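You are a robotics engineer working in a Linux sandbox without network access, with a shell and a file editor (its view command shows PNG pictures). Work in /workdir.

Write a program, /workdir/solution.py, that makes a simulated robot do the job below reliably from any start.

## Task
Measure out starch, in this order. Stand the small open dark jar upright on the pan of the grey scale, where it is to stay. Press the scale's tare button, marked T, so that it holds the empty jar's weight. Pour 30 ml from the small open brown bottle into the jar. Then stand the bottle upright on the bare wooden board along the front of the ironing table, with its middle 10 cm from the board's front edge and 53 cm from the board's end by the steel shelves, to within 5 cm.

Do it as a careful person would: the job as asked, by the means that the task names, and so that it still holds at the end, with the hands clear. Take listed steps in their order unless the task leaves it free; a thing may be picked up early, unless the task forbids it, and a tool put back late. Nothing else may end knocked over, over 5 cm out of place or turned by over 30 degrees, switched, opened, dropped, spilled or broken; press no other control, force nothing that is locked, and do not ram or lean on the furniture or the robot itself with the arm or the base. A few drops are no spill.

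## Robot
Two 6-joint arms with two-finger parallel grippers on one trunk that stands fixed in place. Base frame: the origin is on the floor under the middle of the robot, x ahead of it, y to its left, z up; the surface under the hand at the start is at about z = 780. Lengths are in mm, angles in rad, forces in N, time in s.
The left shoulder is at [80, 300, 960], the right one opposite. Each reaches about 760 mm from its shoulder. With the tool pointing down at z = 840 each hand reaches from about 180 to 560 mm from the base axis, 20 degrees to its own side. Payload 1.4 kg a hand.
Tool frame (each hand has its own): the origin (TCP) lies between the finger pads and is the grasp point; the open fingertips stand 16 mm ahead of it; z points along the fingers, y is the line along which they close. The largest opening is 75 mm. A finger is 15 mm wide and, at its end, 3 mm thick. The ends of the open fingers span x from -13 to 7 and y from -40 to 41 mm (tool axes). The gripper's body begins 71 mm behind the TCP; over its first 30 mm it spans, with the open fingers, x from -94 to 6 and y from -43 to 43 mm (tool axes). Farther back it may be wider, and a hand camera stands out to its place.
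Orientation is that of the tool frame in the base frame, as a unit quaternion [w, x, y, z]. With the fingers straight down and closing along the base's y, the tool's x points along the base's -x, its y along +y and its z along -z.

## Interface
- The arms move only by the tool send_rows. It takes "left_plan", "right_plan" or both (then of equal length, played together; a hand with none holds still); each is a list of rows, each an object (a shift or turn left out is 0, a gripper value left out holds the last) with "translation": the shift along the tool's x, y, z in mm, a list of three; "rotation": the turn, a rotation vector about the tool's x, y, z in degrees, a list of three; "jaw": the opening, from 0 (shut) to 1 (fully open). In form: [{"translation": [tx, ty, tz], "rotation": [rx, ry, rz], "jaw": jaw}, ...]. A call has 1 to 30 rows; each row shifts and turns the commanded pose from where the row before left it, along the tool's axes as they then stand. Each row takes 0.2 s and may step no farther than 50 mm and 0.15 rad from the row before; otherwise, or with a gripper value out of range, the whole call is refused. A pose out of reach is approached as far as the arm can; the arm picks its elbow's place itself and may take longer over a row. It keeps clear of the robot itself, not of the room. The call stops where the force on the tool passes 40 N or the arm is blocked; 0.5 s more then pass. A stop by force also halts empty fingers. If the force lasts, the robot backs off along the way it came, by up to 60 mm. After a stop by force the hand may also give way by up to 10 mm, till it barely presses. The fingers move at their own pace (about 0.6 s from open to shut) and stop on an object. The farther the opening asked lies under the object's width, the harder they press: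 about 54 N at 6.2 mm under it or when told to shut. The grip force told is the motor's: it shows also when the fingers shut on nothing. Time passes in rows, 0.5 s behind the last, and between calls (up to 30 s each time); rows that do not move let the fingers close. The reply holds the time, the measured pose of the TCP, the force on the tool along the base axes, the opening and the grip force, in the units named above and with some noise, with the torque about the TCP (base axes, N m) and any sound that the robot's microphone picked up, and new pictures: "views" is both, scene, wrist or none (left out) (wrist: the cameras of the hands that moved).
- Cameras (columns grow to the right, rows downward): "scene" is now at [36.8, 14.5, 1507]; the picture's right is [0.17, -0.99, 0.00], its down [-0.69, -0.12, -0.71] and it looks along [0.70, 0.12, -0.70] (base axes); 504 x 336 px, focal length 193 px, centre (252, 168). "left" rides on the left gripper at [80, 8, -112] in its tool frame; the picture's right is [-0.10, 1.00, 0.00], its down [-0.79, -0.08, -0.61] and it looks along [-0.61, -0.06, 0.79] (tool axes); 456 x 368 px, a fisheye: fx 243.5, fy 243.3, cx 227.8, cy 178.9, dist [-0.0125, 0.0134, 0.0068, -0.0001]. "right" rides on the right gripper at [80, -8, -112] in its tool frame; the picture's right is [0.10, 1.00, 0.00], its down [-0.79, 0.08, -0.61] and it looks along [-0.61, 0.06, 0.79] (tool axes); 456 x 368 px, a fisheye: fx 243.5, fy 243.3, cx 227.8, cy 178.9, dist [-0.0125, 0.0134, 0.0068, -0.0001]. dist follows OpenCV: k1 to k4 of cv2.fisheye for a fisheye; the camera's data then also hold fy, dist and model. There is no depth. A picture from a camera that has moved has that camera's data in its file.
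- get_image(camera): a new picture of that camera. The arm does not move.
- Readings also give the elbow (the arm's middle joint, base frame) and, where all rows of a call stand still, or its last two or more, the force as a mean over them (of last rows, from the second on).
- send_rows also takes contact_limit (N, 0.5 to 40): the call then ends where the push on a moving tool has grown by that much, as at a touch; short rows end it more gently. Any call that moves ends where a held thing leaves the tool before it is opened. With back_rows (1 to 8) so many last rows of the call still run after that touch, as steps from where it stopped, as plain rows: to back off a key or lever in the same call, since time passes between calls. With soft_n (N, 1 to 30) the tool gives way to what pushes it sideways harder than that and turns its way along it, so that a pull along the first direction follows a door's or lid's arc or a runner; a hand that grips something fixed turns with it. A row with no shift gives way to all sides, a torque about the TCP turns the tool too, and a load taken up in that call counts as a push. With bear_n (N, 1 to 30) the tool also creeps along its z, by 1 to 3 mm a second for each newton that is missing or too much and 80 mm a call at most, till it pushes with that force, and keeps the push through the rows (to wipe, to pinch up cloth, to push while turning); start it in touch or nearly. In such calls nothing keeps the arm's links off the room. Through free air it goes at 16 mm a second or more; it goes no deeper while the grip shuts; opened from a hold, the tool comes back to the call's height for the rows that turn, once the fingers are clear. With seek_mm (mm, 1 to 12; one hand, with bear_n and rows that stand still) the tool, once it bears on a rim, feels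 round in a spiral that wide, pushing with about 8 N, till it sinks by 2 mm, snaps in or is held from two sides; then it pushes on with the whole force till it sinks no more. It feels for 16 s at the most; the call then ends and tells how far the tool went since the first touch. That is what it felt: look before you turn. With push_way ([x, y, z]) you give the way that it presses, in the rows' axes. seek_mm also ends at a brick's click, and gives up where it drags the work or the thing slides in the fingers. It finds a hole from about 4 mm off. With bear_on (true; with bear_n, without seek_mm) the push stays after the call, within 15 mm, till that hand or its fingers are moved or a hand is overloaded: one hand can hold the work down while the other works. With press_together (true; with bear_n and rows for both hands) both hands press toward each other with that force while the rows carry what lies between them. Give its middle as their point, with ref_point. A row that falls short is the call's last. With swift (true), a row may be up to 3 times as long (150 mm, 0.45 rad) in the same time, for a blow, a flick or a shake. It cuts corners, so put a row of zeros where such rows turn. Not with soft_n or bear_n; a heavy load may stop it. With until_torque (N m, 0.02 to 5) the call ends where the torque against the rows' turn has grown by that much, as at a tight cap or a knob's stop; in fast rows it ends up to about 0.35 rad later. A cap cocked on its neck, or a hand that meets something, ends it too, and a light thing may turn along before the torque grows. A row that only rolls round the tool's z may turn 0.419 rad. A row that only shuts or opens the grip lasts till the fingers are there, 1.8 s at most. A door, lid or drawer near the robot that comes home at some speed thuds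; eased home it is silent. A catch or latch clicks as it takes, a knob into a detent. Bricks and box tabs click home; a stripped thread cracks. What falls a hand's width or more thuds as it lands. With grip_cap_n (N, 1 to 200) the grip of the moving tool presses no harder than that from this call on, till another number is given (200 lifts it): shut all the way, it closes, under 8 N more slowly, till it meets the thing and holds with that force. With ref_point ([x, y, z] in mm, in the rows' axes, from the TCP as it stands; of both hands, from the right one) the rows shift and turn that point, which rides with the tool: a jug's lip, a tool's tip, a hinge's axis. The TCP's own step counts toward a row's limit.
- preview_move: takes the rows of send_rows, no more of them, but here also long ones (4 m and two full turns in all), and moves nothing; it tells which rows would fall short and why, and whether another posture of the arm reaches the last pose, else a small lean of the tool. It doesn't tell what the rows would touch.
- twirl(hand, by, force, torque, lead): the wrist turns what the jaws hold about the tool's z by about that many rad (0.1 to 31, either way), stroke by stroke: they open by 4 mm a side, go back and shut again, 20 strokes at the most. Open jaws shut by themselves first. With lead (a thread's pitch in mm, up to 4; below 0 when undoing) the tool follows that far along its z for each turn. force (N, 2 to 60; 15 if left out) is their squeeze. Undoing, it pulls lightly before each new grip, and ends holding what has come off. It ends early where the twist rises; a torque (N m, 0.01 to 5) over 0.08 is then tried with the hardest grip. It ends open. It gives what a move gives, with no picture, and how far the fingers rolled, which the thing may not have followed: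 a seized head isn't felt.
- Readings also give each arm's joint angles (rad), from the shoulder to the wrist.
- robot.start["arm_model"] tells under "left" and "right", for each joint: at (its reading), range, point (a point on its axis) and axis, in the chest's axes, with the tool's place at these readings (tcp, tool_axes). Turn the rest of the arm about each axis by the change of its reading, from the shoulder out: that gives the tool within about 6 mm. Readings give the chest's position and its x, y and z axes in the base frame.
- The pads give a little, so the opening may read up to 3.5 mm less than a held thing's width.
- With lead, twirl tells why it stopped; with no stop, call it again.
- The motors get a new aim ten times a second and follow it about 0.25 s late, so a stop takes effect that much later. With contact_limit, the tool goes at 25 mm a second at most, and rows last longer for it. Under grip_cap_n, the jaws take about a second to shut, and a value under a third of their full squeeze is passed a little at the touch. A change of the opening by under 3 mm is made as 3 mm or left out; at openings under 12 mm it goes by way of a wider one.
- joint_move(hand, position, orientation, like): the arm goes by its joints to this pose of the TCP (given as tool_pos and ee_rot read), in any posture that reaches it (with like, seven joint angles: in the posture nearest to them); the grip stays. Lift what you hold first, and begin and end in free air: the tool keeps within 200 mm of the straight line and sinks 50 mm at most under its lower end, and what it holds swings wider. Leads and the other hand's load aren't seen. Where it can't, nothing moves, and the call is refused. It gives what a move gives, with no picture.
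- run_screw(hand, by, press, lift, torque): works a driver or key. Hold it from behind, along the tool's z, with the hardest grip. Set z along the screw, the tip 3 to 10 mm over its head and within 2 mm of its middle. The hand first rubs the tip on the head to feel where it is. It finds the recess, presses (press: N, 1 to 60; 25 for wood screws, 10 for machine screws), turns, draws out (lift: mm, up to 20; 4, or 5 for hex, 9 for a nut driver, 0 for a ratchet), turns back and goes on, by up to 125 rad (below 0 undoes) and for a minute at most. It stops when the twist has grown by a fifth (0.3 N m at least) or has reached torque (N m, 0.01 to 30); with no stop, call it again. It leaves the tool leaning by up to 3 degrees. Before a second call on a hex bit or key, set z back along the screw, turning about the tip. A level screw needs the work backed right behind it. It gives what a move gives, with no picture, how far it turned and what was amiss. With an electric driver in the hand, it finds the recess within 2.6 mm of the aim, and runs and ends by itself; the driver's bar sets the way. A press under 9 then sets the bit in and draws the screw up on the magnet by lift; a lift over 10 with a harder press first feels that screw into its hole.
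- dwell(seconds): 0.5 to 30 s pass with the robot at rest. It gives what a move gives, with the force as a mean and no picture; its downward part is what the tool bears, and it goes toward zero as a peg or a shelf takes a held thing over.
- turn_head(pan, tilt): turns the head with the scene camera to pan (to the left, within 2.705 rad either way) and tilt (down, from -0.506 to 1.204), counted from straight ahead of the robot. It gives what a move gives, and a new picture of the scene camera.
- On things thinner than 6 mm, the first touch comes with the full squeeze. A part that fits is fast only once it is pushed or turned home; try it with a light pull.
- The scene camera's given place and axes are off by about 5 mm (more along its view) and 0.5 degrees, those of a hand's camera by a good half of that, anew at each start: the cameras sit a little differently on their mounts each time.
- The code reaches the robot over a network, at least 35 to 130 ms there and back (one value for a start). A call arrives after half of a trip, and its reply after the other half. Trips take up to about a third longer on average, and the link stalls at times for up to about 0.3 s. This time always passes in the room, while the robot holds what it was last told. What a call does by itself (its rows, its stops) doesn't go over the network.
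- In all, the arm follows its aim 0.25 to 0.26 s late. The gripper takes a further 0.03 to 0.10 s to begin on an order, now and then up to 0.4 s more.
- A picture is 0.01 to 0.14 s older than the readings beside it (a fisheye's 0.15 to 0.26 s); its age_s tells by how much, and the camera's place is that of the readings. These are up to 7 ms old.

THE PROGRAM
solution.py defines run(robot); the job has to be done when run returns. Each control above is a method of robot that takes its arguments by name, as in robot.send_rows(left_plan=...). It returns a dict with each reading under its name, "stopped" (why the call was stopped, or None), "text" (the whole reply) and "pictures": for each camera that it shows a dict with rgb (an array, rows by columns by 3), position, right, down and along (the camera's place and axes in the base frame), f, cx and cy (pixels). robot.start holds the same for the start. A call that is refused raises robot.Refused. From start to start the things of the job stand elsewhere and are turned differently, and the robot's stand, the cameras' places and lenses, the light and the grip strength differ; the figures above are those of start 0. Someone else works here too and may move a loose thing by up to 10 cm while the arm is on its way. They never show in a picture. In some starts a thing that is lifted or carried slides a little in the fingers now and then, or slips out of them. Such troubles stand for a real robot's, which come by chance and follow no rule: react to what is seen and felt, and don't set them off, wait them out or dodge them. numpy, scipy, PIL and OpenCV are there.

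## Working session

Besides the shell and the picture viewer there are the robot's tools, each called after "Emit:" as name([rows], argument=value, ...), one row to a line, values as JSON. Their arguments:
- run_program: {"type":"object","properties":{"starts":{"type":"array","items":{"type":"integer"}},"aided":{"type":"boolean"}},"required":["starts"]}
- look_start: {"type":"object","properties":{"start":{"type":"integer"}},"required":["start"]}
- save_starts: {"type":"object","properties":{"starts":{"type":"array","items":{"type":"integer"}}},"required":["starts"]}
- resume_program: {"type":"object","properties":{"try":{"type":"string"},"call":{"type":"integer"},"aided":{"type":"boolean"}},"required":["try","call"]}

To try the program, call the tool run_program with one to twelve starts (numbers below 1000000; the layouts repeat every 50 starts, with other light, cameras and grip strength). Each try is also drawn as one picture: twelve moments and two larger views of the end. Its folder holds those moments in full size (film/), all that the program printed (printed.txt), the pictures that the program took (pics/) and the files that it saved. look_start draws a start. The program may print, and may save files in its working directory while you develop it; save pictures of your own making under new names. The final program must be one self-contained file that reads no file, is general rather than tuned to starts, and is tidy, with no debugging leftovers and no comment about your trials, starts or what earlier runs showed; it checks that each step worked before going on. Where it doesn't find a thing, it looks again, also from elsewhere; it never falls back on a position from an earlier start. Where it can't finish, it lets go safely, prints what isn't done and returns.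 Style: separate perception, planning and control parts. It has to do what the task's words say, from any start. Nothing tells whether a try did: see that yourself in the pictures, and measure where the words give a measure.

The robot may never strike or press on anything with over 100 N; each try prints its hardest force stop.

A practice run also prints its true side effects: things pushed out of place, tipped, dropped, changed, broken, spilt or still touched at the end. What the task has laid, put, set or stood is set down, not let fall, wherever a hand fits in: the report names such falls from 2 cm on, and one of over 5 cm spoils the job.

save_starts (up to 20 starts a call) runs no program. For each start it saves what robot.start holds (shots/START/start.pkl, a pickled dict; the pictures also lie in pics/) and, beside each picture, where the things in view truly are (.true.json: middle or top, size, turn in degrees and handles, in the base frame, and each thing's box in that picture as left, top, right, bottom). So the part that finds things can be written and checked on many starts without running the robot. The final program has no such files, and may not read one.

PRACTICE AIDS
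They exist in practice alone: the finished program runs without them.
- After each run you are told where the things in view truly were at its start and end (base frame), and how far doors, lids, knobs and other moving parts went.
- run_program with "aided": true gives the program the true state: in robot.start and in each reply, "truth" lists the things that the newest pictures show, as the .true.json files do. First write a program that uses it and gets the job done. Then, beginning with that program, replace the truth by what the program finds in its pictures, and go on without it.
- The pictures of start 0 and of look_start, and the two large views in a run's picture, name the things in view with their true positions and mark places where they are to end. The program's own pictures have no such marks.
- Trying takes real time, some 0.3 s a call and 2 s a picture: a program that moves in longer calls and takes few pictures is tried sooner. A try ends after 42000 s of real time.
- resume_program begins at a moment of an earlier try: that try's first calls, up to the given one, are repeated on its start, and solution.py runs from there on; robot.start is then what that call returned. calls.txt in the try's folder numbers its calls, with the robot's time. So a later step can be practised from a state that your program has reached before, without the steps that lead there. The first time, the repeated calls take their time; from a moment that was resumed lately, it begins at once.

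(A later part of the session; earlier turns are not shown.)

View /workdir/v/s0.png

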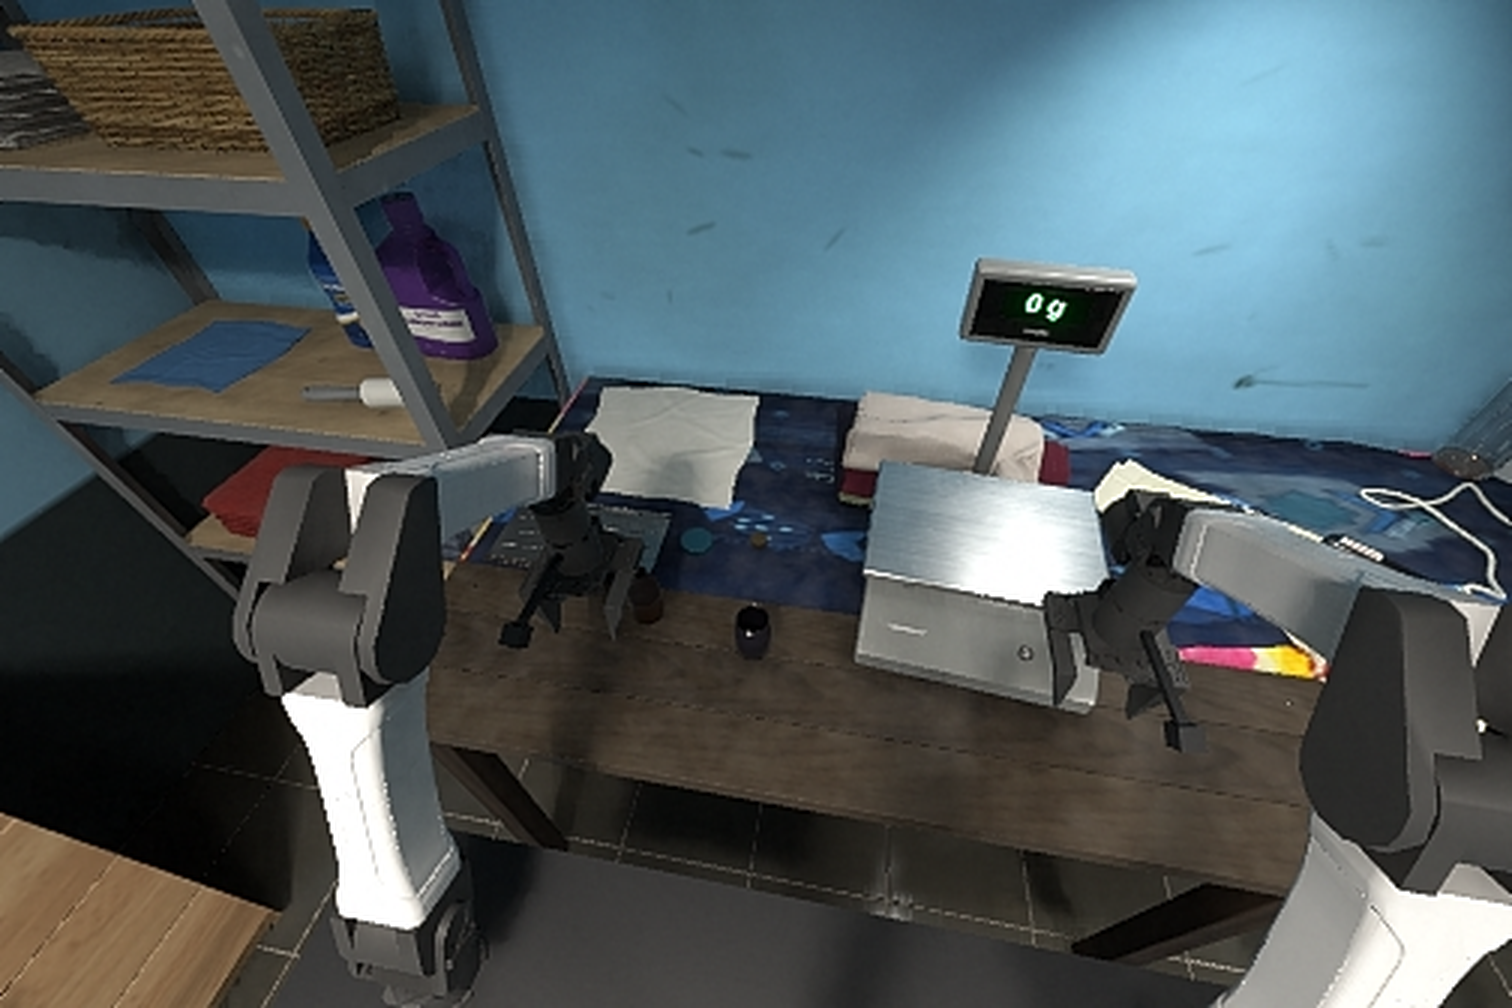

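View /workdir/v/m0.png

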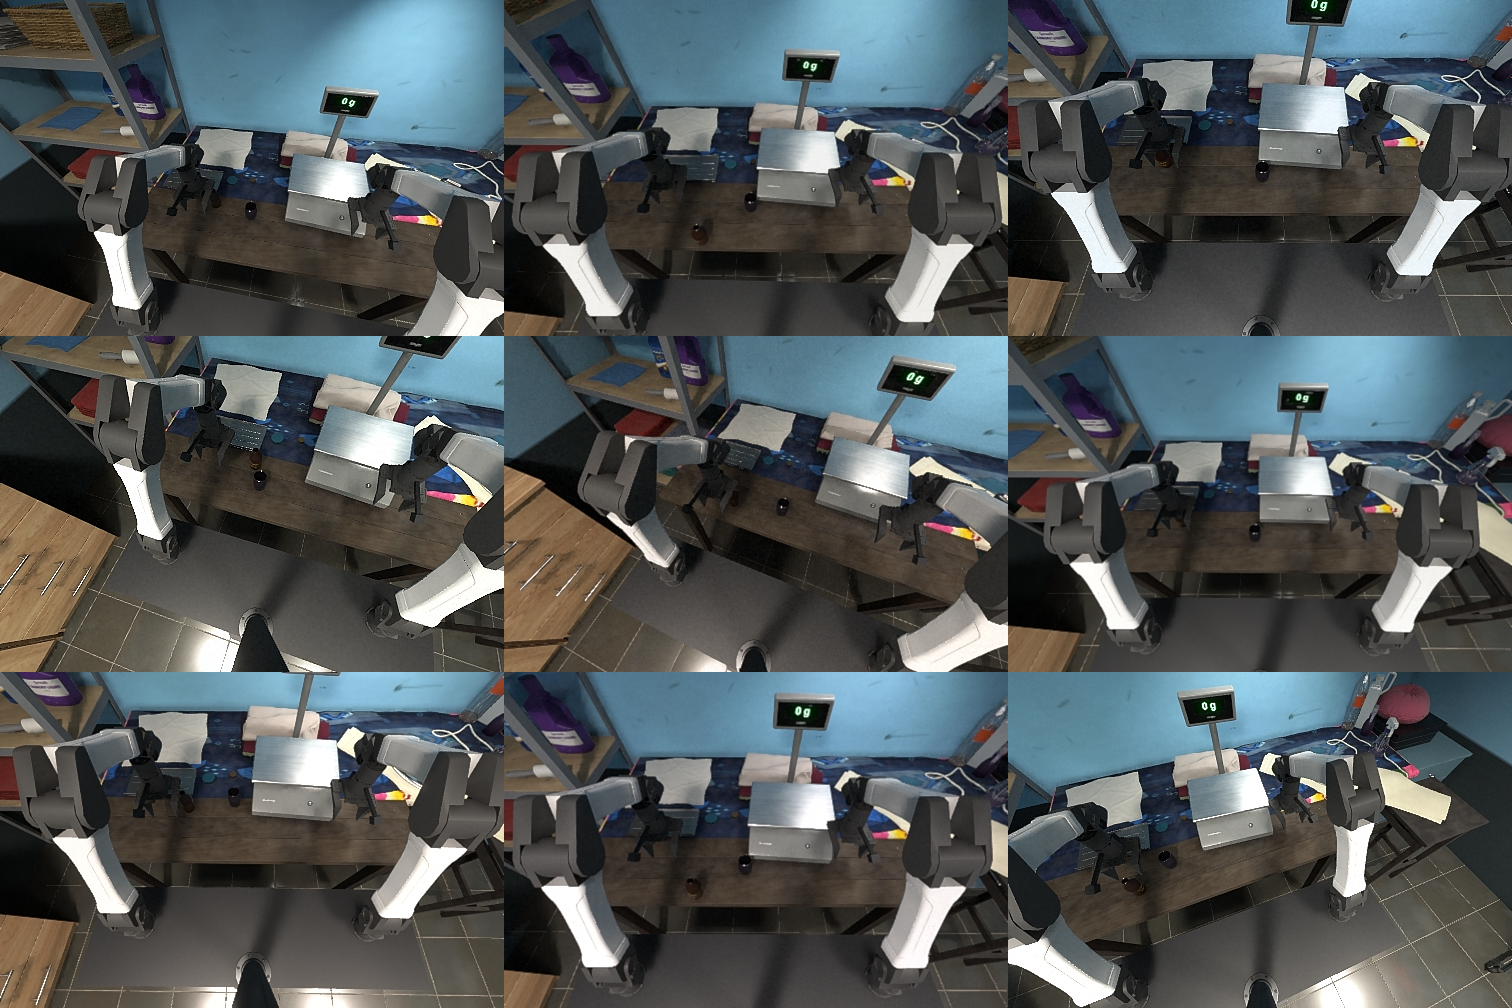

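```bash
cd /workdir; python3 -c "
from PIL import Image
import numpy as np
W=Image.new('RGB',(456*3,368*3))
for i,s in enumerate([0,2,6,8,13,17,23,26,29]):
    a=np.array(Image.open(f'shots/{s}/pics/000_left.png').convert('RGB'))/255.
    W.paste(Image.fromarray((a**0.65*255).astype('uint8')).rotate(180),(456*(i%3),368*(i//3)))
W.save('v/l.png')
W=Image.new('RGB',(456*3,368*2))
for i,s in enumerate([0,3,4,10,14,28]):
    a=np.array(Image.open(f'shots/{s}/pics/000_right.png').convert('RGB'))/255.
    W.paste(Image.fromarray((a**0.8*255).astype('uint8')).rotate(180),(456*(i%3),368*(i//3)))
W.save('v/r.png')
"; cat shots/8/pics/000_scene.true.json | python3 -m json.tool | grep name
```

```text
            "name": "small dark jar",
            "name": "laundry scale pan",
            "name": "laundry scale tare button",
            "name": "brown starch bottle",
            "name": "bare front board",
            "name": "iron rest",
            "name": "small jar's cap",
            "name": "laundry scale",
            "name": "starch bottle's cap",
            "name": "iron's heat dial",
            "name": "iron",
```

View /workdir/v/l.png

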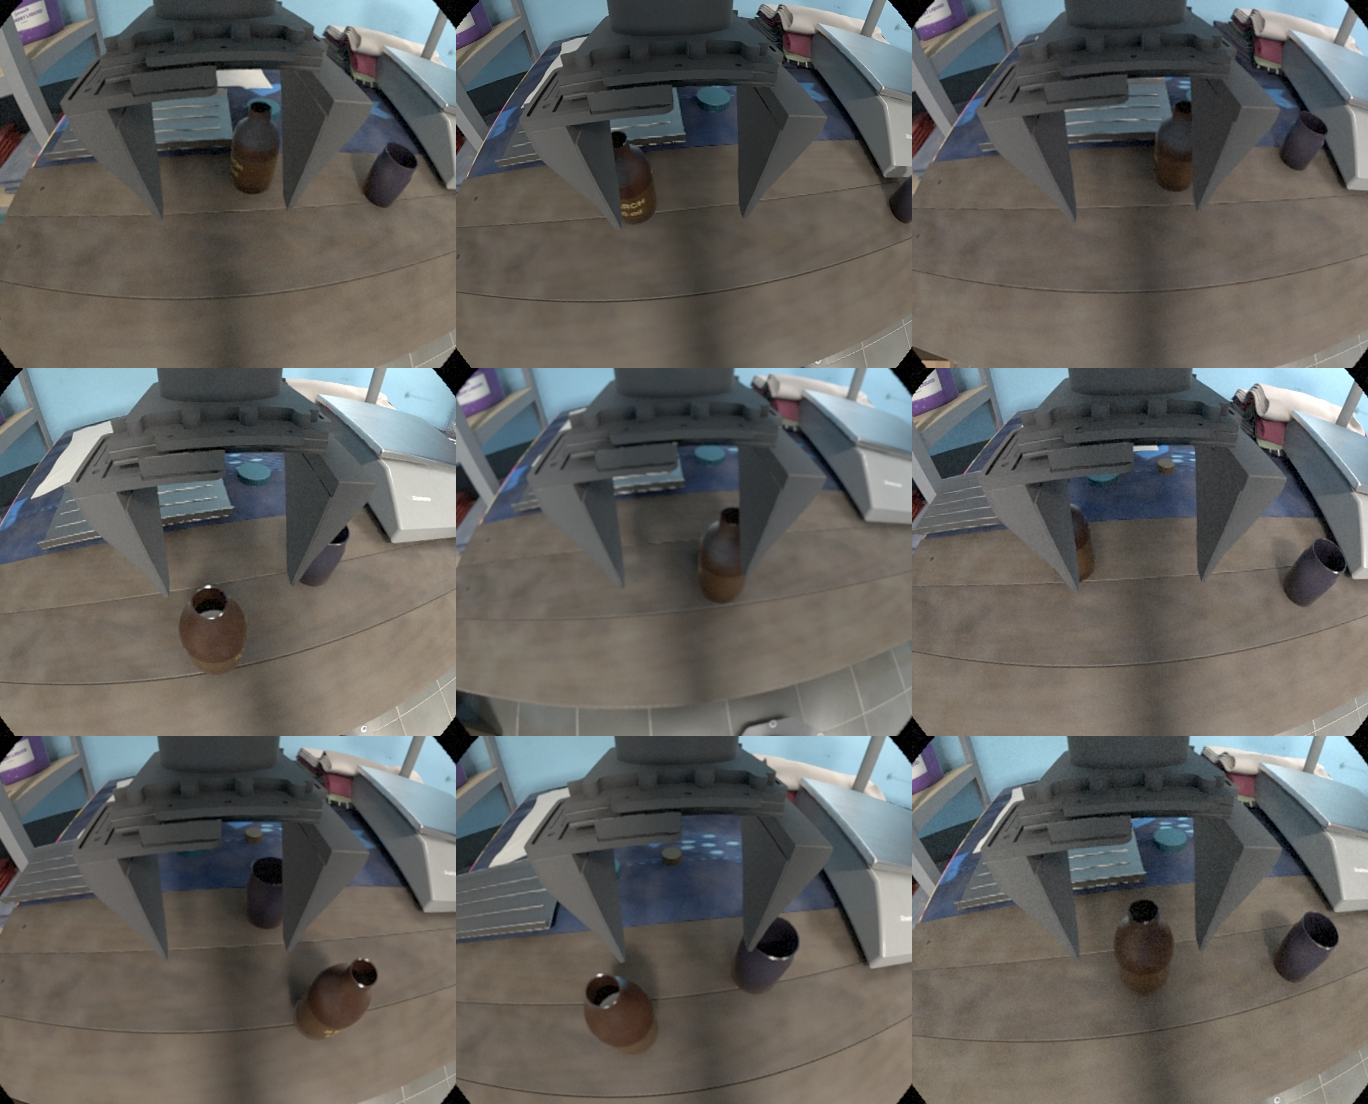

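View /workdir/v/r.png

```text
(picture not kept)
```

```bash
cd /workdir; mkdir -p dev; cat > dev/kin.py <<'E'
import numpy as np, pickle
from scipy.spatial.transform import Rotation as Rot
def rv(v): return Rot.from_rotvec(v).as_matrix()
class Arm:
    def __init__(s,m,chest):
        idx=[0,1,3,4,5,6]
        s.at=np.array(m['at'])[idx]; s.rng=np.array(m['range'])[idx]
        s.pt=np.array(m['point'])[idx]+chest; ax=np.array(m['axis'])[idx]; s.ax=ax/np.linalg.norm(ax,axis=1)[:,None]
        s.tcp=np.array(m['tcp'])+chest; s.R=Rot.from_matrix(np.array(m['tool_axes']).T).as_matrix()
    def fk(s,q,full=False):
        R=np.eye(3); t=np.zeros(3); P=[];A=[]
        for i in range(6):
            P.append(R@s.pt[i]+t); A.append(R@s.ax[i])
            Ri=rv(s.ax[i]*(q[i]-s.at[i])); t=t+R@(s.pt[i]-Ri@s.pt[i]); R=R@Ri
        if full: return R@s.tcp+t,R@s.R,np.array(P),np.array(A)
        return R@s.tcp+t,R@s.R
    def ik(s,p,R,q=None,n=60):
        q=s.at.copy() if q is None else q.copy()
        for _ in range(n):
            pp,RR,P,A=s.fk(q,True)
            e=np.r_[p-pp,200*Rot.from_matrix(R@RR.T).as_rotvec()]
            if np.linalg.norm(e)<0.05: break
            J=np.vstack([np.cross(A,pp-P).T,200*A.T])
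            d=np.linalg.solve(J.T@J+np.eye(6)*30,J.T@e); d*=min(1,0.3/max(abs(d).max(),1e-9))
            q=np.clip(q+d,s.rng[:,0],s.rng[:,1])
        return q,np.linalg.norm(e)
def frame(head,pitch):
    h=np.array([np.cos(head),np.sin(head),0]);z=h*np.cos(pitch)-np.array([0,0,np.sin(pitch)])
    y=np.array([-np.sin(head),np.cos(head),0]); return np.column_stack([np.cross(y,z),y,z])
def arms(s=0):
    d=pickle.load(open(f'/workdir/shots/{s}/start.pkl','rb'))
    return {h:Arm(d['arm_model'][h],np.array(d['chest position'])) for h in ('left','right')}
E
cat > dev/t1.py <<'E'
from kin import *
np.set_printoptions(precision=2,suppress=True,linewidth=150)
A=arms()['left']; r=np.radians
print('grasp reach: margin to limits (deg) for pitch, radial heading')
for p in [(288,368),(305,196),(316,214),(334,401),(545,266),(523,108),(478,363),(417,-51),(574,62),(400,113),(370,70),(420,70),(320,170)]:
    head=np.arctan2(p[1]-300,p[0]-60); out=[]
    for pit in (25,35,45,55,65,90):
        q,e=A.ik(np.array([*p,825.]),frame(head,r(pit)))
        m=np.degrees(np.minimum(q-A.rng[:,0],A.rng[:,1]-q))
        out.append(f'{pit}:{"X" if e>1 else int(m.min())}(j{m.argmin()})')
    print(p,*out)
print('pan')
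for p in [(520,-20),(600,-100),(670,-120),(723,-200),(641,-206)]:
    head=np.arctan2(p[1]-300,p[0]-60); out=[]
    for pit in (15,25,35,45,55,65,90):
        q,e=A.ik(np.array([*p,935.]),frame(head,r(pit)))
        m=np.degrees(np.minimum(q-A.rng[:,0],A.rng[:,1]-q))
        out.append(f'{pit}:{"X%d"%e if e>1 else int(m.min())}(j{m.argmin()} e{q[2]:.1f})')
    print(p,*out)
E
cd dev; python3 t1.py
```

```text
grasp reach: margin to limits (deg) for pitch, radial heading
(288, 368) 25:X(j2) 35:X(j2) 45:4(j2) 55:13(j2) 65:23(j2) 90:47(j2)
(305, 196) 25:X(j2) 35:X(j2) 45:9(j2) 55:19(j2) 65:29(j2) 90:46(j3)
(316, 214) 25:X(j2) 35:0(j2) 45:10(j2) 55:20(j2) 65:30(j2) 90:46(j3)
(334, 401) 25:X(j2) 35:5(j2) 45:14(j2) 55:24(j2) 65:34(j2) 90:44(j3)
(545, 266) 25:39(j3) 35:51(j2) 45:61(j2) 55:74(j2) 65:59(j3) 90:X(j3)
(523, 108) 25:41(j3) 35:55(j2) 45:66(j2) 55:76(j3) 65:57(j3) 90:X(j3)
(478, 363) 25:27(j2) 35:35(j2) 45:44(j2) 55:55(j2) 65:68(j3) 90:26(j3)
(417, -51) 25:41(j3) 35:55(j2) 45:66(j2) 55:76(j3) 65:57(j3) 90:X(j3)
(574, 62) 25:51(j3) 35:70(j3) 45:73(j1) 55:65(j3) 65:41(j3) 90:X(j3)
(400, 113) 25:19(j2) 35:26(j2) 45:36(j2) 55:46(j2) 65:58(j2) 90:32(j3)
(370, 70) 25:18(j2) 35:26(j2) 45:35(j2) 55:46(j2) 65:58(j2) 90:33(j3)
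(420, 70) 25:28(j2) 35:36(j2) 45:45(j2) 55:57(j2) 65:67(j3) 90:25(j3)
(320, 170) 25:X(j2) 35:4(j2) 45:14(j2) 55:24(j2) 65:34(j2) 90:44(j3)
pan
(520, -20) 15:51(j3 e2.0) 25:69(j2 e1.8) 35:81(j2 e1.6) 45:65(j3 e1.4) 55:44(j3 e1.0) 65:X6(j2 e0.0) 90:X75(j3 e0.5)
(600, -100) 15:67(j3 e1.4) 25:61(j2 e1.1) 35:37(j2 e0.7) 45:X23(j2 e0.0) 55:X59(j2 e0.0) 65:X78(j2 e0.5) 90:X178(j3 e0.4)
(670, -120) 15:34(j2 e0.6) 25:X18(j2 e0.1) 35:X47(j2 e0.0) 45:X79(j2 e0.5) 55:X112(j2 e0.5) 65:X157(j2 e0.4) 90:X243(j3 e0.4)
(723, -200) 15:X77(j2 e0.1) 25:X99(j2 e0.0) 35:X120(j2 e0.2) 45:X152(j2 e0.5) 55:X200(j2 e0.5) 65:X244(j2 e0.4) 90:X322(j3 e0.4)
(641, -206) 15:X19(j2 e0.5) 25:X45(j2 e0.2) 35:X73(j2 e0.0) 45:X107(j2 e0.0) 55:X145(j2 e0.0) 65:X154(j2 e0.5) 90:X269(j3 e0.4)
```

```bash
cd /workdir/dev; cat > cam.py <<'E'
import numpy as np, json, pickle, cv2
from scipy.spatial.transform import Rotation as Rot
class Cam:
    def __init__(s,p):
        s.pos=np.array(p['position'],float); R=np.column_stack([p['right'],p['down'],p['along']]); s.R=Rot.from_matrix(R).as_matrix()
        s.f=np.array([p['f'],p.get('fy',p['f'])]); s.c=np.array([p['cx'],p['cy']]); s.k=p.get('dist'); s.rgb=p.get('rgb')
    def proj(s,P):
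        q=(np.asarray(P,float)-s.pos)@s.R
        if s.k is None: return q[...,:2]/q[...,2:]*s.f+s.c
        r=np.hypot(q[...,0],q[...,1]); t=np.arctan2(r,q[...,2]); t2=t*t; k=s.k
        td=t*(1+t2*(k[0]+t2*(k[1]+t2*(k[2]+t2*k[3]))))
        return q[...,:2]*(td/np.maximum(r,1e-9))[...,None]*s.f+s.c
    def ray(s,uv):
        m=(np.asarray(uv,float)-s.c)/s.f
        if s.k is None: d=np.concatenate([m,np.ones_like(m[...,:1])],-1)
        else:
            td=np.linalg.norm(m,axis=-1); t=td.copy(); k=s.k
            for _ in range(8): t2=t*t; t=td/(1+t2*(k[0]+t2*(k[1]+t2*(k[2]+t2*k[3]))))
            d=np.concatenate([m*(np.sin(t)/np.maximum(td,1e-9))[...,None],np.cos(t)[...,None]],-1)
        d=d@s.R.T; return d/np.linalg.norm(d,axis=-1,keepdims=True)
    def onz(s,uv,z):
        d=s.ray(uv); return s.pos+d*((z-s.pos[2])/d[...,2])[...,None]
def shot(s): return pickle.load(open(f'/workdir/shots/{s}/start.pkl','rb'))
def truth(s):
    T={}
    for c in ('scene','left','right'):
        for t in json.load(open(f'/workdir/shots/{s}/pics/000_{c}.true.json'))['things']: T.setdefault(t['name'],t)
    return T
E
cat > t2.py <<'E'
from cam import *
from scipy.optimize import least_squares
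np.set_printoptions(precision=1,suppress=True,linewidth=150)
def corners(t):
    sx,sy,sz=t['size']; c=np.array(t['centre']); R=Rot.from_euler('z',t['yaw'],degrees=True).as_matrix()
    return c+np.array([[a*sx/2,b*sy/2,d*sz/2] for a in(-1,1) for b in(-1,1) for d in(-1,1)])@R.T
for s in range(0,12):
    d=shot(s); T=truth(s); print(s,'scale',T['laundry scale']['tilt'],T['laundry scale']['foot_top_z'],T['laundry scale']['centre'], T.get('laundry scale tare button',{}).get('axis'))
    for c in ('scene','left'):
        cam=Cam(d['pictures'][c])
        for t in json.load(open(f'/workdir/shots/{s}/pics/000_{c}.true.json'))['things']:
            if 'box' in t and t['name'] in('small dark jar',"small jar's cap"):
                a=np.linspace(0,6.3,60); r=t['size'][0]/2
                P=np.array(t['centre'])+np.array([[r*np.cos(x),r*np.sin(x),z*t['size'][2]/2] for x in a for z in(-1,1)])
                u=cam.proj(P); print('   ',c,t['name'],np.array(t['box'])-np.r_[u.min(0),u.max(0)])
E
python3 t2.py
```

```text
0 scale 3 [779.0, 1214.0] [617.0, -203.0, 997.0] [0.55, -0.05, -0.83]
    scene small dark jar [ 1.8 -0.6  1.4 -2.1]
    scene small jar's cap [ 1.3 -0.9  1.3 -0.9]
    left small dark jar [-1.2 -5.1 -0.9 -2.9]
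    left small jar's cap [-2.  -2.6 -2.9 -3.6]
1 scale 2 [779.0, 1214.0] [617.0, -153.0, 996.0] [0.55, -0.05, -0.84]
    scene small dark jar [ 0.1 -0.9  0.3 -0.9]
    scene small jar's cap [-0.  -0.3 -0.2 -1.3]
    left small dark jar [ -6.7 -15.9  -7.2 -12.1]
2 scale 3 [779.0, 1214.0] [617.0, -153.0, 997.0] [0.55, -0.05, -0.83]
    scene small dark jar [1.5 3.6 1.4 3.1]
    scene small jar's cap [2.  3.1 2.1 2.8]
    left small dark jar [4.3 4.7 2.7 6.6]
    left small jar's cap [ 2.8  8.5  3.8 10.4]
3 scale 3 [779.0, 1214.0] [617.0, -203.0, 997.0] [0.55, -0.05, -0.83]
    scene small dark jar [ 1.   0.5  0.9 -0.6]
    scene small jar's cap [ 0.5 -0.4  0.7 -0.4]
    left small dark jar [ 2.1  8.2 -2.2 11.7]
4 scale 4 [778.0, 1222.0] [696.0, -199.0, 1000.0] [0.57, -0.01, -0.82]
    scene small dark jar [-1.4  3.3 -2.9  2. ]
    scene small jar's cap [-2.   2.5 -1.9  2.6]
    left small dark jar [-0.5 -1.5  3.2  0.9]
    left small jar's cap [  0.8  -3.   -1.4 -13.2]
5 scale 4 [778.0, 1222.0] [646.0, -150.0, 1000.0] [0.57, -0.01, -0.82]
    scene small dark jar [ 0.9 -0.2  0.  -1.5]
    scene small jar's cap [ 1.  -0.4  0.3 -0.6]
    left small dark jar [ 7.2 -4.   4.8 -2.3]
    left small jar's cap [ 3.8 -4.7  3.8 -4.9]
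6 scale 3 [779.0, 1214.0] [617.0, -153.0, 997.0] None
    scene small dark jar [ 1.2 -1.7  0.  -2.8]
    scene small jar's cap [-0.3 -1.8 -0.4 -2.7]
    left small dark jar [-12.8   1.4  -7.1   6.9]
    left small jar's cap [ 16.7  19.5 -10.8   7.7]
7 scale 2 [779.0, 1213.0] [603.0, -133.0, 996.0] [0.55, -0.04, -0.84]
    scene small dark jar [ 0.1 -2.6 -0.9 -3.5]
    scene small jar's cap [-0.4 -3.5 -0.4 -4.1]
    left small dark jar [ 4.8 -4.8  4.3 -5.1]
    left small jar's cap [ 9.8  2.5 -1.7  2.8]
8 scale 3 [779.0, 1214.0] [617.0, -103.0, 997.0] [0.55, -0.05, -0.83]
    scene small dark jar [ 0.1  4.1 -0.5  2.5]
    scene small jar's cap [-1.2  3.3 -0.9  2.6]
    left small dark jar [10.7  5.4 -3.2 -8.7]
    left small jar's cap [14.1 -0.5 15.5 -0.2]
9 scale 4 [778.0, 1221.0] [696.0, -149.0, 1000.0] [0.57, -0.01, -0.82]
    scene small dark jar [ 0.1  2.7 -0.4  1.5]
    scene small jar's cap [-0.1  2.6 -0.   2.4]
    left small dark jar [ 3.  14.7  8.8 20.2]
10 scale 3 [779.0, 1214.0] [567.0, -153.0, 997.0] [0.55, -0.05, -0.83]
    scene small dark jar [-1.1 -0.  -1.5 -0.3]
    scene small jar's cap [-1.5  0.3 -1.8 -0.5]
    left small dark jar [8.  3.1 5.9 3.3]
    left small jar's cap [2.7 6.5 2.8 6.3]
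11 scale 4 [778.0, 1221.0] [695.0, -151.0, 1000.0] [0.57, -0.01, -0.82]
    scene small dark jar [ 4.3 -0.9  3.  -1.8]
    scene small jar's cap [ 3.7 -0.1  3.5 -0.6]
    left small dark jar [ 17.8  -7.5 -11.4 -47.5]
    left small jar's cap [18.4 -4.6  2.4 -6.1]
```

```bash
cd /workdir; cat > dev/base0.py <<'E'
import numpy as np, pickle, time
from scipy.spatial.transform import Rotation as Rot
np.set_printoptions(precision=1,suppress=True,linewidth=170)
rad=np.radians
def rv(v): return Rot.from_rotvec(v).as_matrix()
def logr(R): return Rot.from_matrix(R).as_rotvec()
def frame(head,pitch):
    h=np.array([np.cos(head),np.sin(head),0]);z=h*np.cos(pitch)-np.array([0,0,np.sin(pitch)])
    y=np.array([-np.sin(head),np.cos(head),0]); return np.column_stack([np.cross(y,z),y,z])
class Hand:
    def __init__(s,robot,name):
        s.robot=robot; s.name=name; s.read(robot.start); s.cp,s.cR=s.p.copy(),s.R.copy()
    def read(s,r):
        n=s.name; s.r=r; s.p=np.array(r[n+'_tool_pos'],float); w,x,y,z=r[n+'_ee_rot']; s.R=Rot.from_quat([x,y,z,w]).as_matrix()
        s.q=np.array(r[n+'_joint angles']); s.F=np.array(r[n+'_wrist_force']); s.gap=r[n+'_finger_gap']
    def log(s,tag=''):
        print(f"{s.name[0]} {tag} t={s.r['time']} p={s.p} e={s.p-s.cp} er={np.degrees(logr(s.R@s.cR.T))} F={s.F} gap={s.gap} q={np.degrees(s.q)} {s.r['stopped'] or ''}")
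    def send(s,poses,jaw=None,**kw):
        rows=[]
        for p,R in poses:
            row={'translation':(s.cR.T@(p-s.cp)).tolist(),'rotation':np.degrees(logr(s.cR.T@R)).tolist()}
            if jaw is not None: row['jaw']=jaw
            rows.append(row); s.cp,s.cR=np.array(p,float),R
        views=kw.pop('views',None)
        for i in range(0,len(rows),30):
            k=dict(kw)
            if views and i+30>=len(rows): k['views']=views
            r=s.robot.send_rows(**{s.name+'_plan':rows[i:i+30]},**k); s.read(r)
            if r['stopped']: break
        return r
    def go(s,p,R=None,step=25,turn=0.1,hold=1,tag='',**kw):
        p=np.array(p,float); R=s.cR if R is None else R; w=logr(s.cR.T@R)
        n=max(1,int(np.ceil(max(np.linalg.norm(p-s.cp)/step,np.linalg.norm(w)/turn))))
        r=s.send([(s.cp+(p-s.cp)*i/n,s.cR@rv(w*i/n)) for i in range(1,n+1)]+[(p,R)]*hold,**kw); s.log(tag); return r
def things(r): return {t['name']:t for t in r.get('truth',[])}
E
cat dev/base0.py > solution.py; cat >> solution.py <<'E'
def run(robot):
    L,R=Hand(robot,'left'),Hand(robot,'right')
    T=things(robot.start); print(T)
    r=L.go(L.cp+[0,0,130],tag='up'); print(r['text']); print(r.keys())
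    R.go(R.cp+[0,0,130],tag='up')
    for i in range(3): L.go(L.cp,tag='still')
    for i in range(6): L.go(L.cp+[0,0,2],tag='+2z')
    for i in range(6): L.go(L.cp+[0,0,-2],tag='-2z')
    for i in range(6): L.go(L.cp+[0,2,0],tag='+2y')
    for i in range(8): L.go(L.cp,L.cR@rv([0,0,rad(0.5)]),tag='roll')
    L.go([300,420,1030],frame(rad(20),rad(80)),tag='park')
    R.go([300,-420,1030],frame(rad(-20),rad(80)),tag='park')
    r=robot.turn_head(pan=0.15,tilt=0.9); print(r['text'])
    r=robot.turn_head(pan=0.6,tilt=0.9)
    r=robot.turn_head(pan=-0.25,tilt=0.6)
    L.go([400,100,1050],frame(rad(-20),rad(35)),tag='show',views='wrist')
    R.go([330,-130,1030],frame(rad(90),rad(35)),tag='look',views='both')
    L.go([400,100,1050],frame(rad(-20),rad(35)),tag='show',jaw=0.64,hold=4)
    robot.get_image(camera='right')
    L.go([400,100,1050],frame(rad(-20),rad(35))@rv([0,0,rad(90)]),tag='show',jaw=0.64,hold=4,views='wrist')
    robot.get_image(camera='right')
    L.go([400,100,1050],frame(rad(-20),rad(35)),tag='show',jaw=0.0,hold=4,views='wrist')
    robot.get_image(camera='right')
E
```

```text
(no output)
```

Emit:
run_program(starts=[0], aided=true)

```text
start 0: the program ran to its end; ended at 61 s after 44 calls; force stops 0; side effects: none; picture: runs/003_start0/film.png
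truly, at the start (base frame, mm): small dark jar middle [467.0, 100.0, 814.0], turned 7.0 degrees; laundry scale pan top [641.0, -206.0, 893.0], turned -95.0 degrees; laundry scale tare button middle [475.0, -252.0, 845.0], slid to -0.0 (shut 0.0, open 2.0); brown starch bottle middle [497.0, 263.0, 829.0], turned -176.0 degrees; bare front board top [410.0, -30.0, 780.0], turned -90.0 degrees; iron rest middle [610.0, 414.0, 793.0], turned -90.0 degrees; laundry scale middle [617.0, -203.0, 997.0], turned -95.0 degrees; small jar's cap middle [640.0, 224.0, 787.0], turned -90.0 degrees; starch bottle's cap middle [660.0, 124.0, 787.0], turned -90.0 degrees
truly, at the end (base frame, mm): small dark jar middle [467.0, 100.0, 814.0], turned 7.0 degrees; laundry scale pan top [641.0, -206.0, 893.0], turned -95.0 degrees; laundry scale tare button middle [475.0, -252.0, 845.0], slid to -0.0 (shut 0.0, open 2.0); brown starch bottle middle [497.0, 263.0, 829.0], turned -176.0 degrees; bare front board top [410.0, -30.0, 780.0], turned -90.0 degrees; laundry scale middle [617.0, -203.0, 997.0], turned -95.0 degrees; starch bottle's cap middle [660.0, 124.0, 787.0], turned -90.0 degrees; small jar's cap middle [640.0, 224.0, 787.0], turned -90.0 degrees
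truly, parts that move: laundry scale tare button slides from 0 (shut) to 2 (open) mm: -0 at the start, -0 to -0 on the way, -0 at the end
e=[ -2.   -1.2 -16. ] er=[-0.  -0.3  0.4] F=[ 4.  -0.4  0.4] gap=75.0 q=[-1.7 24.2  0.  70.8 84.8 89.7 -3.3] 
l roll t=29.2 p=[394.3 311.7 998.8] e=[ -2.1  -0.9 -15.9] er=[-0.  -0.3  0.6] F=[4.2 0.1 0.9] gap=75.0 q=[-1.7 24.2  0.  70.8 84.8 89.7 -3.7] 
l roll t=30.2 p=[394.3 311.7 998.8] e=[ -2.1  -0.9 -15.9] er=[-0.  -0.3  0.3] F=[1.2 0.5 0.3] gap=75.0 q=[-1.6 24.2  0.  70.8 84.9 89.6 -4.4] 
l roll t=31.2 p=[394.2 312.2 998.9] e=[ -2.2  -0.4 -15.8] er=[-0.  -0.3  0.5] F=[ 1.5  0.1 -0.3] gap=75.0 q=[-1.6 24.2  0.  70.8 84.9 89.7 -4.6] 
l roll t=32.2 p=[394.3 312.1 998.9] e=[ -2.1  -0.5 -15.8] er=[-0.  -0.3  0.3] F=[ 0.7  0.4 -0.3] gap=75.0 q=[-1.5 24.2  0.  70.7 84.9 89.6 -5.2] 
l park t=34.2 p=[ 298.4  419.7 1014.6] e=[ -1.6  -0.3 -15.4] er=[ 0.1 -0.5  0.1] F=[6.2 1.9 2.7] gap=75.0 q=[-26.4  -0.7   0.   96.5  73.8  88.8  -6.1] 
r park t=36.4 p=[ 300.  -420.4 1023.7] e=[ 0.  -0.4 -6.3] er=[-0.   0.1 -0.5] F=[ 2.6 -0.9  1.4] gap=75.0 q=[-26.3   0.5   0.   93.2  76.5  89.1  -5.8] 
time: 37.5
left_tool_pos: [298.5, 419.5, 1014.5]
left_ee_rot: [0.089, -0.174, 0.981, 0.015]
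left_wrist_force: [2.7, 0.5, 1.8]
left_moment: [-0.04, 0.0, 0.01]
left_finger_gap: 75.0
left_finger_force: 0.0
left_joint angles: [-0.461, -0.012, 0.0, 1.684, 1.288, 1.55, -0.106]
left_elbow: [74.8, 307.0, 1224.0]
right_tool_pos: [300.0, -420.4, 1023.7]
right_ee_rot: [0.085, 0.177, 0.98, -0.016]
right_wrist_force: [3.6, -1.0, 2.2]
right_moment: [0.0, 0.06, -0.06]
right_finger_gap: 75.0
right_finger_force: 0.2
right_joint angles: [-0.459, 0.009, 0.0, 1.627, 1.335, 1.555, -0.101]
right_elbow: [79.9, -310.0, 1224.1]
chest position: [0.0, 0.0, 960.1]
chest axes: [[1.0, 0.0, 0.0], [0.0, 1.0, 0.0], [0.0, 0.0, 1.0]]
head pan, tilt: [0.15, 0.897]
l show t=44.3 p=[ 395.8  100.8 1040.7] e=[-4.2  0.8 -9.3] er=[-0.5 -0.7  0.3] F=[0.1 1.  1. ] gap=75.0 q=[ 35.  -11.4   0.  116.5  20.  102.4   8.9] 
r look t=49.3 p=[ 329.2 -132.2 1024.3] e=[-0.8 -2.2 -5.7] er=[-0.2 -0.1 -0.4] F=[-1.9  0.6 -1. ] gap=75.0 q=[ 12.   -4.2   0.  107.2  60.1  37.1 -69.1] 
l show t=51.3 p=[ 395.9  100.4 1039.9] e=[ -4.1   0.4 -10.1] er=[-0.5 -0.7  0.3] F=[0.9 0.7 2. ] gap=48.0 q=[ 35.  -11.4   0.  116.7  19.7 102.5   8.9] 
l show t=56.0 p=[ 398.2  100.  1034.3] e=[ -1.8   0.  -15.7] er=[-0.  -0.3  0.2] F=[ 2.1 -2.   0.7] gap=48.0 q=[ 45.1 -11.2   0.  125.2  13.5 110.6 -75. ] 
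l show t=60.7 p=[ 397.5   99.8 1033.2] e=[ -2.5  -0.2 -16.8] er=[ 0.7 -0.7 -0.2] F=[ 1.2 -1.9 -0.5] gap=0.0 q=[ 35.2 -10.6   0.  117.2  19.  102.7   7.9]
```

```bash
cd /workdir; ls runs/003_start0 runs/003_start0/pics; head -c 9000 runs/003_start0/printed.txt | tail -c 7000; head -5 runs/003_start0/calls.txt | cut -c1-300
```

```text
runs/003_start0:
calls.txt
film
film.png
pics
printed.txt
solution.py

runs/003_start0/pics:
000_left.json
000_left.png
000_right.json
000_right.png
000_scene.json
000_scene.png
040_scene.json
040_scene.png
041_scene.json
041_scene.png
042_scene.json
042_scene.png
043_left.json
043_left.png
044_right.json
044_right.png
044_scene.json
044_scene.png
046_right.json
046_right.png
047_left.json
047_left.png
049_right.json
049_right.png
050_left.json
050_left.png
051_right.json
051_right.png
 is at the shoulder); short by 6.0 mm and 0.0 rad)
right_tool_pos: [396.9, -302.8, 884.3]
right_ee_rot: [-0.001, 0.0, 1.0, -0.003]
right_wrist_force: [-0.7, -0.1, -0.3]
right_moment: [0.01, -0.02, 0.03]
right_finger_gap: 75.0
right_finger_force: 0.1
right_joint angles: [-0.005, 0.469, 0.0, 1.628, 1.045, 1.576, -0.005]
right_elbow: [199.1, -300.9, 1196.0]
left joints allow a turn about the tool's z of: [2.094, -2.094]
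chest position: [0.0, 0.0, 960.1]
chest axes: [[1.0, 0.0, 0.0], [0.0, 1.0, 0.0], [0.0, 0.0, 1.0]]
head pan, tilt: [0.173, 0.78]
dict_keys(['stopped', 'text', 'time', 'left_tool_pos', 'left_ee_rot', 'left_wrist_force', 'left_moment', 'left_finger_gap', 'left_finger_force', 'left_joint angles', 'left_elbow', 'left hand out of reach, approached as far as the arm can', 'right_tool_pos', 'right_ee_rot', 'right_wrist_force', 'right_moment', 'right_finger_gap', 'right_finger_force', 'right_joint angles', 'right_elbow', "left joints allow a turn about the tool's z of", 'chest position', 'chest axes', 'head pan, tilt', 'truth', 'pictures'])
r up t=3.6 p=[ 394.3 -302.3 1009.1] e=[-2.6  0.2 -5.2] er=[0. 0. 0.] F=[-5.1 -0.5 -4.4] gap=75.0 q=[-0.2 25.   0.  67.3 87.8 90.3 -0.3] 
l still t=4.6 p=[ 395.3  301.1 1008.2] e=[-1.1  0.5 -6.5] er=[-0.1  0.   0.1] F=[-1.4  0.5 -2.1] gap=75.0 q=[-0.4 25.2  0.  67.3 87.6 89.6 -0.3] 
l still t=5.6 p=[ 395.3  301.1 1008.2] e=[-1.1  0.5 -6.5] er=[-0.1  0.   0.1] F=[-2.5  0.1 -0.7] gap=75.0 q=[-0.4 25.2  0.  67.3 87.6 89.6 -0.3] 
l still t=6.6 p=[ 395.3  301.1 1008.2] e=[-1.1  0.5 -6.5] er=[-0.1  0.   0.1] F=[-2.9 -0.9 -2.1] gap=75.0 q=[-0.4 25.2  0.  67.2 87.6 89.6 -0.3] 
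l +2z t=7.6 p=[ 395.6  301.  1008.4] e=[-0.8  0.4 -8.3] er=[-0.1 -0.2  0.1] F=[2.5 0.  0.4] gap=75.0 q=[-0.3 25.1  0.  67.3 87.5 89.6 -0.3] 
l +2z t=8.6 p=[ 395.2  300.8 1008.5] e=[ -1.2   0.2 -10.2] er=[-0.1 -0.1  0.1] F=[1.  0.  0.1] gap=75.0 q=[-0.3 25.1  0.  67.3 87.6 89.6 -0.2] 
l +2z t=9.4 p=[ 395.2  300.8 1008.6] e=[ -1.2   0.2 -12.1] er=[-0.1 -0.1  0.1] F=[ 1.7 -0.3  0.1] gap=75.0 q=[-0.3 25.1  0.  67.3 87.6 89.6 -0.2] 
l +2z t=10.4 p=[ 395.2  300.8 1008.6] e=[ -1.2   0.2 -14.1] er=[-0.1 -0.1  0.1] F=[0.9 0.4 0.6] gap=75.0 q=[-0.3 25.1  0.  67.3 87.6 89.6 -0.2] 
l +2z t=11.4 p=[ 395.   300.9 1009.3] e=[ -1.4   0.3 -15.4] er=[-0.1 -0.2  0. ] F=[ 4.5 -0.2  0.2] gap=75.0 q=[-0.3 24.9  0.  67.3 87.6 89.6 -0.2] 
l +2z t=12.2 p=[ 395.   300.9 1009.3] e=[ -1.4   0.3 -17.4] er=[-0.1 -0.2  0. ] F=[4.8 0.6 0.6] gap=75.0 q=[-0.3 24.9  0.  67.3 87.6 89.6 -0.2] 
l -2z t=13.2 p=[ 394.8  300.5 1008.7] e=[ -1.6  -0.1 -16. ] er=[-0.1 -0.3  0. ] F=[ 5.  -0.4  1.7] gap=75.0 q=[-0.2 24.8  0.  67.7 87.3 89.6 -0.2] 
l -2z t=14.2 p=[ 395.3  300.7 1007.6] e=[ -1.1   0.1 -15.1] er=[-0.1 -0.5  0. ] F=[4.6 0.4 1.8] gap=75.0 q=[-0.3 24.8  0.  67.9 87.  89.6 -0.2] 
l -2z t=15.2 p=[ 395.   300.6 1005. ] e=[ -1.4   0.  -15.7] er=[-0.1 -0.3  0. ] F=[4.8 0.3 2.3] gap=75.0 q=[-0.2 24.6  0.  68.7 86.5 89.6 -0.2] 
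l -2z t=16.2 p=[ 394.4  300.7 1003.7] e=[ -2.    0.1 -15. ] er=[-0.1 -0.3  0. ] F=[4.  0.8 2.4] gap=75.0 q=[-0.3 24.4  0.  69.3 86.1 89.6 -0.2] 
l -2z t=17.2 p=[ 394.9  300.4 1001.4] e=[ -1.5  -0.2 -15.3] er=[-0.1 -0.5  0. ] F=[ 4.2 -0.1  1.9] gap=75.0 q=[-0.3 24.4  0.  69.9 85.4 89.6 -0.2] 
l -2z t=18.2 p=[394.9 300.5 999.1] e=[ -1.5  -0.1 -15.6] er=[-0.1 -0.3  0. ] F=[ 4.8 -0.1  2.8] gap=75.0 q=[-0.2 24.3  0.  70.6 84.9 89.6 -0.2] 
l +2y t=19.2 p=[394.8 301.5 998.8] e=[ -1.6  -1.1 -15.9] er=[-0.1 -0.5  0.1] F=[5.1 0.2 1.6] gap=75.0 q=[-0.4 24.3  0.  70.6 84.8 89.6 -0.3] 
l +2y t=20.2 p=[394.7 302.6 998.9] e=[ -1.7  -2.  -15.8] er=[-0.1 -0.5  0.1] F=[ 4.  -0.9  1.4] gap=75.0 q=[-0.5 24.3  0.  70.6 84.8 89.6 -0.5] 
l +2y t=21.2 p=[394.6 304.5 998.8] e=[ -1.8  -2.1 -15.9] er=[-0.1 -0.3  0.1] F=[ 5.3 -0.8  2.4] gap=75.0 q=[-0.9 24.3  0.  70.7 84.8 89.6 -0.7] 
l +2y t=22.2 p=[394.4 306.6 998.7] e=[ -2.  -2. -16.] er=[ 0.  -0.3  0.1] F=[ 4.5 -0.7  2.9] gap=75.0 q=[-1.2 24.3  0.  70.7 84.8 89.6 -1.1] 
l +2y t=23.2 p=[394.3 308.9 998.5] e=[ -2.1  -1.7 -16.2] er=[ 0.  -0.3  0.1] F=[ 4.9 -0.8  2.8] gap=75.0 q=[-1.5 24.3  0.  70.8 84.8 89.7 -1.4] 
l +2y t=24.2 p=[394.4 310.2 998.9] e=[ -2.   -2.4 -15.8] er=[ 0.  -0.3  0.1] F=[ 3.8 -0.7  0.8] gap=75.0 q=[-1.7 24.2  0.  70.8 84.8 89.7 -1.6] 
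l roll t=25.2 p=[394.4 310.5 998.8] e=[ -2.   -2.1 -15.9] er=[-0.  -0.3  0.2] F=[ 3.2 -0.7  2.2] gap=75.0 q=[-1.7 24.3  0.  70.8 84.8 89.7 -2.1] 
l roll t=26.2 p=[394.4 311.  998.6] e=[ -2.   -1.6 -16.1] er=[-0.  -0.3  0.3] F=[ 3.3 -0.2 -0.1] gap=75.0 q=[-1.7 24.2  0.  70.8 84.8 89.7 -2.4] 
l roll t=27.2 p=[394.4 311.3 998.6] e=[ -2.   -1.3 -16.1] er=[-0.  -0.3  0.1] F=[ 1.6 -0.2  1. ] gap=75.0 q=[-1.7 24.3  0.  70.8 84.8 89.7 -3. ] 
l roll t=28.2 p=[394.4 311.4 998.7] e=[ -2.   -1.2 -16. ] er=[-0.  -0.3  0.4] F=[ 4.  -0.4  0.4] gap=75.0 q=[-1.7 24.2  0.  70.8 84.8 89.7 -3.3] 
l roll t=29.2 p=[394.3 311.7 998.8] e=[ -2.1  -0.9 -15.9] er=[-0.  -0.3  0.6] F=[4.2 0.1 0.9] gap=75.0 q=[-1.7 24.2  0.  70.8 84.8 89.7 -3.7] 
l roll t=30.2 p=[394.3 311.7 998.8] e=[ -2.1  -0.9 -15.9] er=[-0.  -0.3  0.3] F=[1.2 0.5 0.3] gap=75.0 q=[-1.6 24.2  0.  70.8 84.9 89.6 -4.4] 
l roll t=31.2 p=[394.2 312.2 998.9] e=[ -2.2  -0.4 -15.8] er=[-0.  -0.3  0.5] F=[ 1.5  0.1 -0.3] gap=75.0 q=[-1.6 24.2  0.  70.8 84.9 89.7 -4.6] 
l roll t=32.2 p=[394.3 312.1 998.9] e=[ -2.1  -0.5 -15.8] er=[-0.  -0.3  0.3] F=[ 0.7  0.4 -0.3] gap=75.0 q=[-1.5 24.2  0.  70.7 84.9 89.6 -5.2] 
l park t=34.2 p=[ 298.4  419.7 1014.6] e=[ -1.6  -0.3 -15.4] er=[ 0.1 -0.5  0.1] F=[6.2 1.9 2.7] gap=75.0 q=[-26.4  -0.7   0.   96.5  73.8  88.8  -6.1] 
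r park t=36.4 p=[ 300.  -420.4 1023.7] e=[ 0.  -0.4 -6.3] er=[-0.   0.1 -0.5] F=[ 2.6 -0.9  1.4] gap=75.0 q=[-26.3   0.5   0.   93.2  76.5  89.1  -5.8] 
time: 37.5
left_tool_pos: [298.5, 419.5, 1014.5]
left_ee_rot: [0.089, -0.174, 0.981, 0.015]
left_wrist_force: [2.7, 0.5, 1.8]
left_moment: [-0.04, 0.0, 0.01]
left_finger_gap: 75.0
left_finger_force: 0.0
left_joint angles: [-0.461, -0.012, 0.0, 1.684, 1.288, 1.55, -0.106]
left_elbow: [74.8, 307.0, 1224.0]
right_tool_pos: [300.0, -420.4, 1023.7]
right_ee_rot: [0.085, 0.177, 0.98, -0.016]
right_wrist_force: [3.6, -1.0, 2.2]
right_moment: [0.0, 0.06, -0.06]
right_finger_gap: 75.0
right_finger_force: 0.2
right_joint angles: [-0.459, 0.009, 0.0, 1.627, 1.335, 1.555, -0.101]
right_elbow: [79.9, -310.0, 1224.1]
chest position: [0.0, 0.0, 960.1]
chest axes: [[1.0, 0.0, 0.0], [0.0, 1.0, 0.0], [0.0, 0.0, 1.0]]
head pan, tilt: [0.15, 0.897]
l show t=44.3 p=[ 395.8  100.8 1040.7] e=[-4.2  0.8 -9.3] er=[-0.5 -0.7  0.3] F=[0.1 1.  1. ] gap=75.0 q=[ 35.  -11.4   0.  116.5  20.  102.4   8.9] 
r look t=49.3 p=[ 329.2 -132.2 1024.3] e=[-0.8 -2.2 -5.7] er=[-0.2 -0.1 -0.4] F=[-1.9  0.6 -1. ] gap=75.0 q=[ 12.   -4.2   0.  107.2  60.1  37.1 -69.1] 
l show t=51.3 p=[ 395.9  100.4 1039.9] e=[ -4.1   0.4 -10.1] er=[-0.5 -0.7  0.3] F=[0.9 0.7 2. ] gap=48.0 q=[ 35.  -11.4   0.  116.7  19.7 102.5   8.9] 
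l show t=56.0 p=[ 398.2  100.  1034.3] e=[ -1.8   0.  -15.7] er=[-0.  -0.3  0.2] F=[ 2.1 -21 1.8 s send_rows
2 3.6 s send_rows
3 4.6 s send_rows
4 5.6 s send_rows
5 6.6 s send_rows
```

```bash
cd /workdir; cat > dev/mont.py <<'E'
import sys,glob,os
from PIL import Image, ImageDraw
import numpy as np
# usage: mont.py out cols scale files...
out,cols,sc=sys.argv[1],int(sys.argv[2]),float(sys.argv[3]); ims=[]
for f in sys.argv[4:]:
    im=Image.open(f).convert('RGB'); a=(np.array(im)/255.)**0.75; im=Image.fromarray((a*255).astype('uint8'))
    if 'left' in os.path.basename(f) or 'right' in os.path.basename(f): im=im.rotate(180)
    im=im.resize((int(im.width*sc),int(im.height*sc)),Image.LANCZOS); ImageDraw.Draw(im).text((30,3),os.path.basename(f),fill=(255,255,0)); ims.append(im)
w=max(i.width for i in ims);h=max(i.height for i in ims)
W=Image.new('RGB',(w*cols,h*((len(ims)+cols-1)//cols)))
for k,i in enumerate(ims): W.paste(i,(w*(k%cols),h*(k//cols)))
W.save(out)
E
P=runs/003_start0/pics; python3 dev/mont.py v/a.png 3 1 $P/040_scene.png $P/041_scene.png $P/042_scene.png $P/043_left.png $P/044_right.png $P/044_scene.png $P/046_right.png $P/049_right.png $P/051_right.png $P/047_left.png $P/050_left.png
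```

```text
(no output)
```

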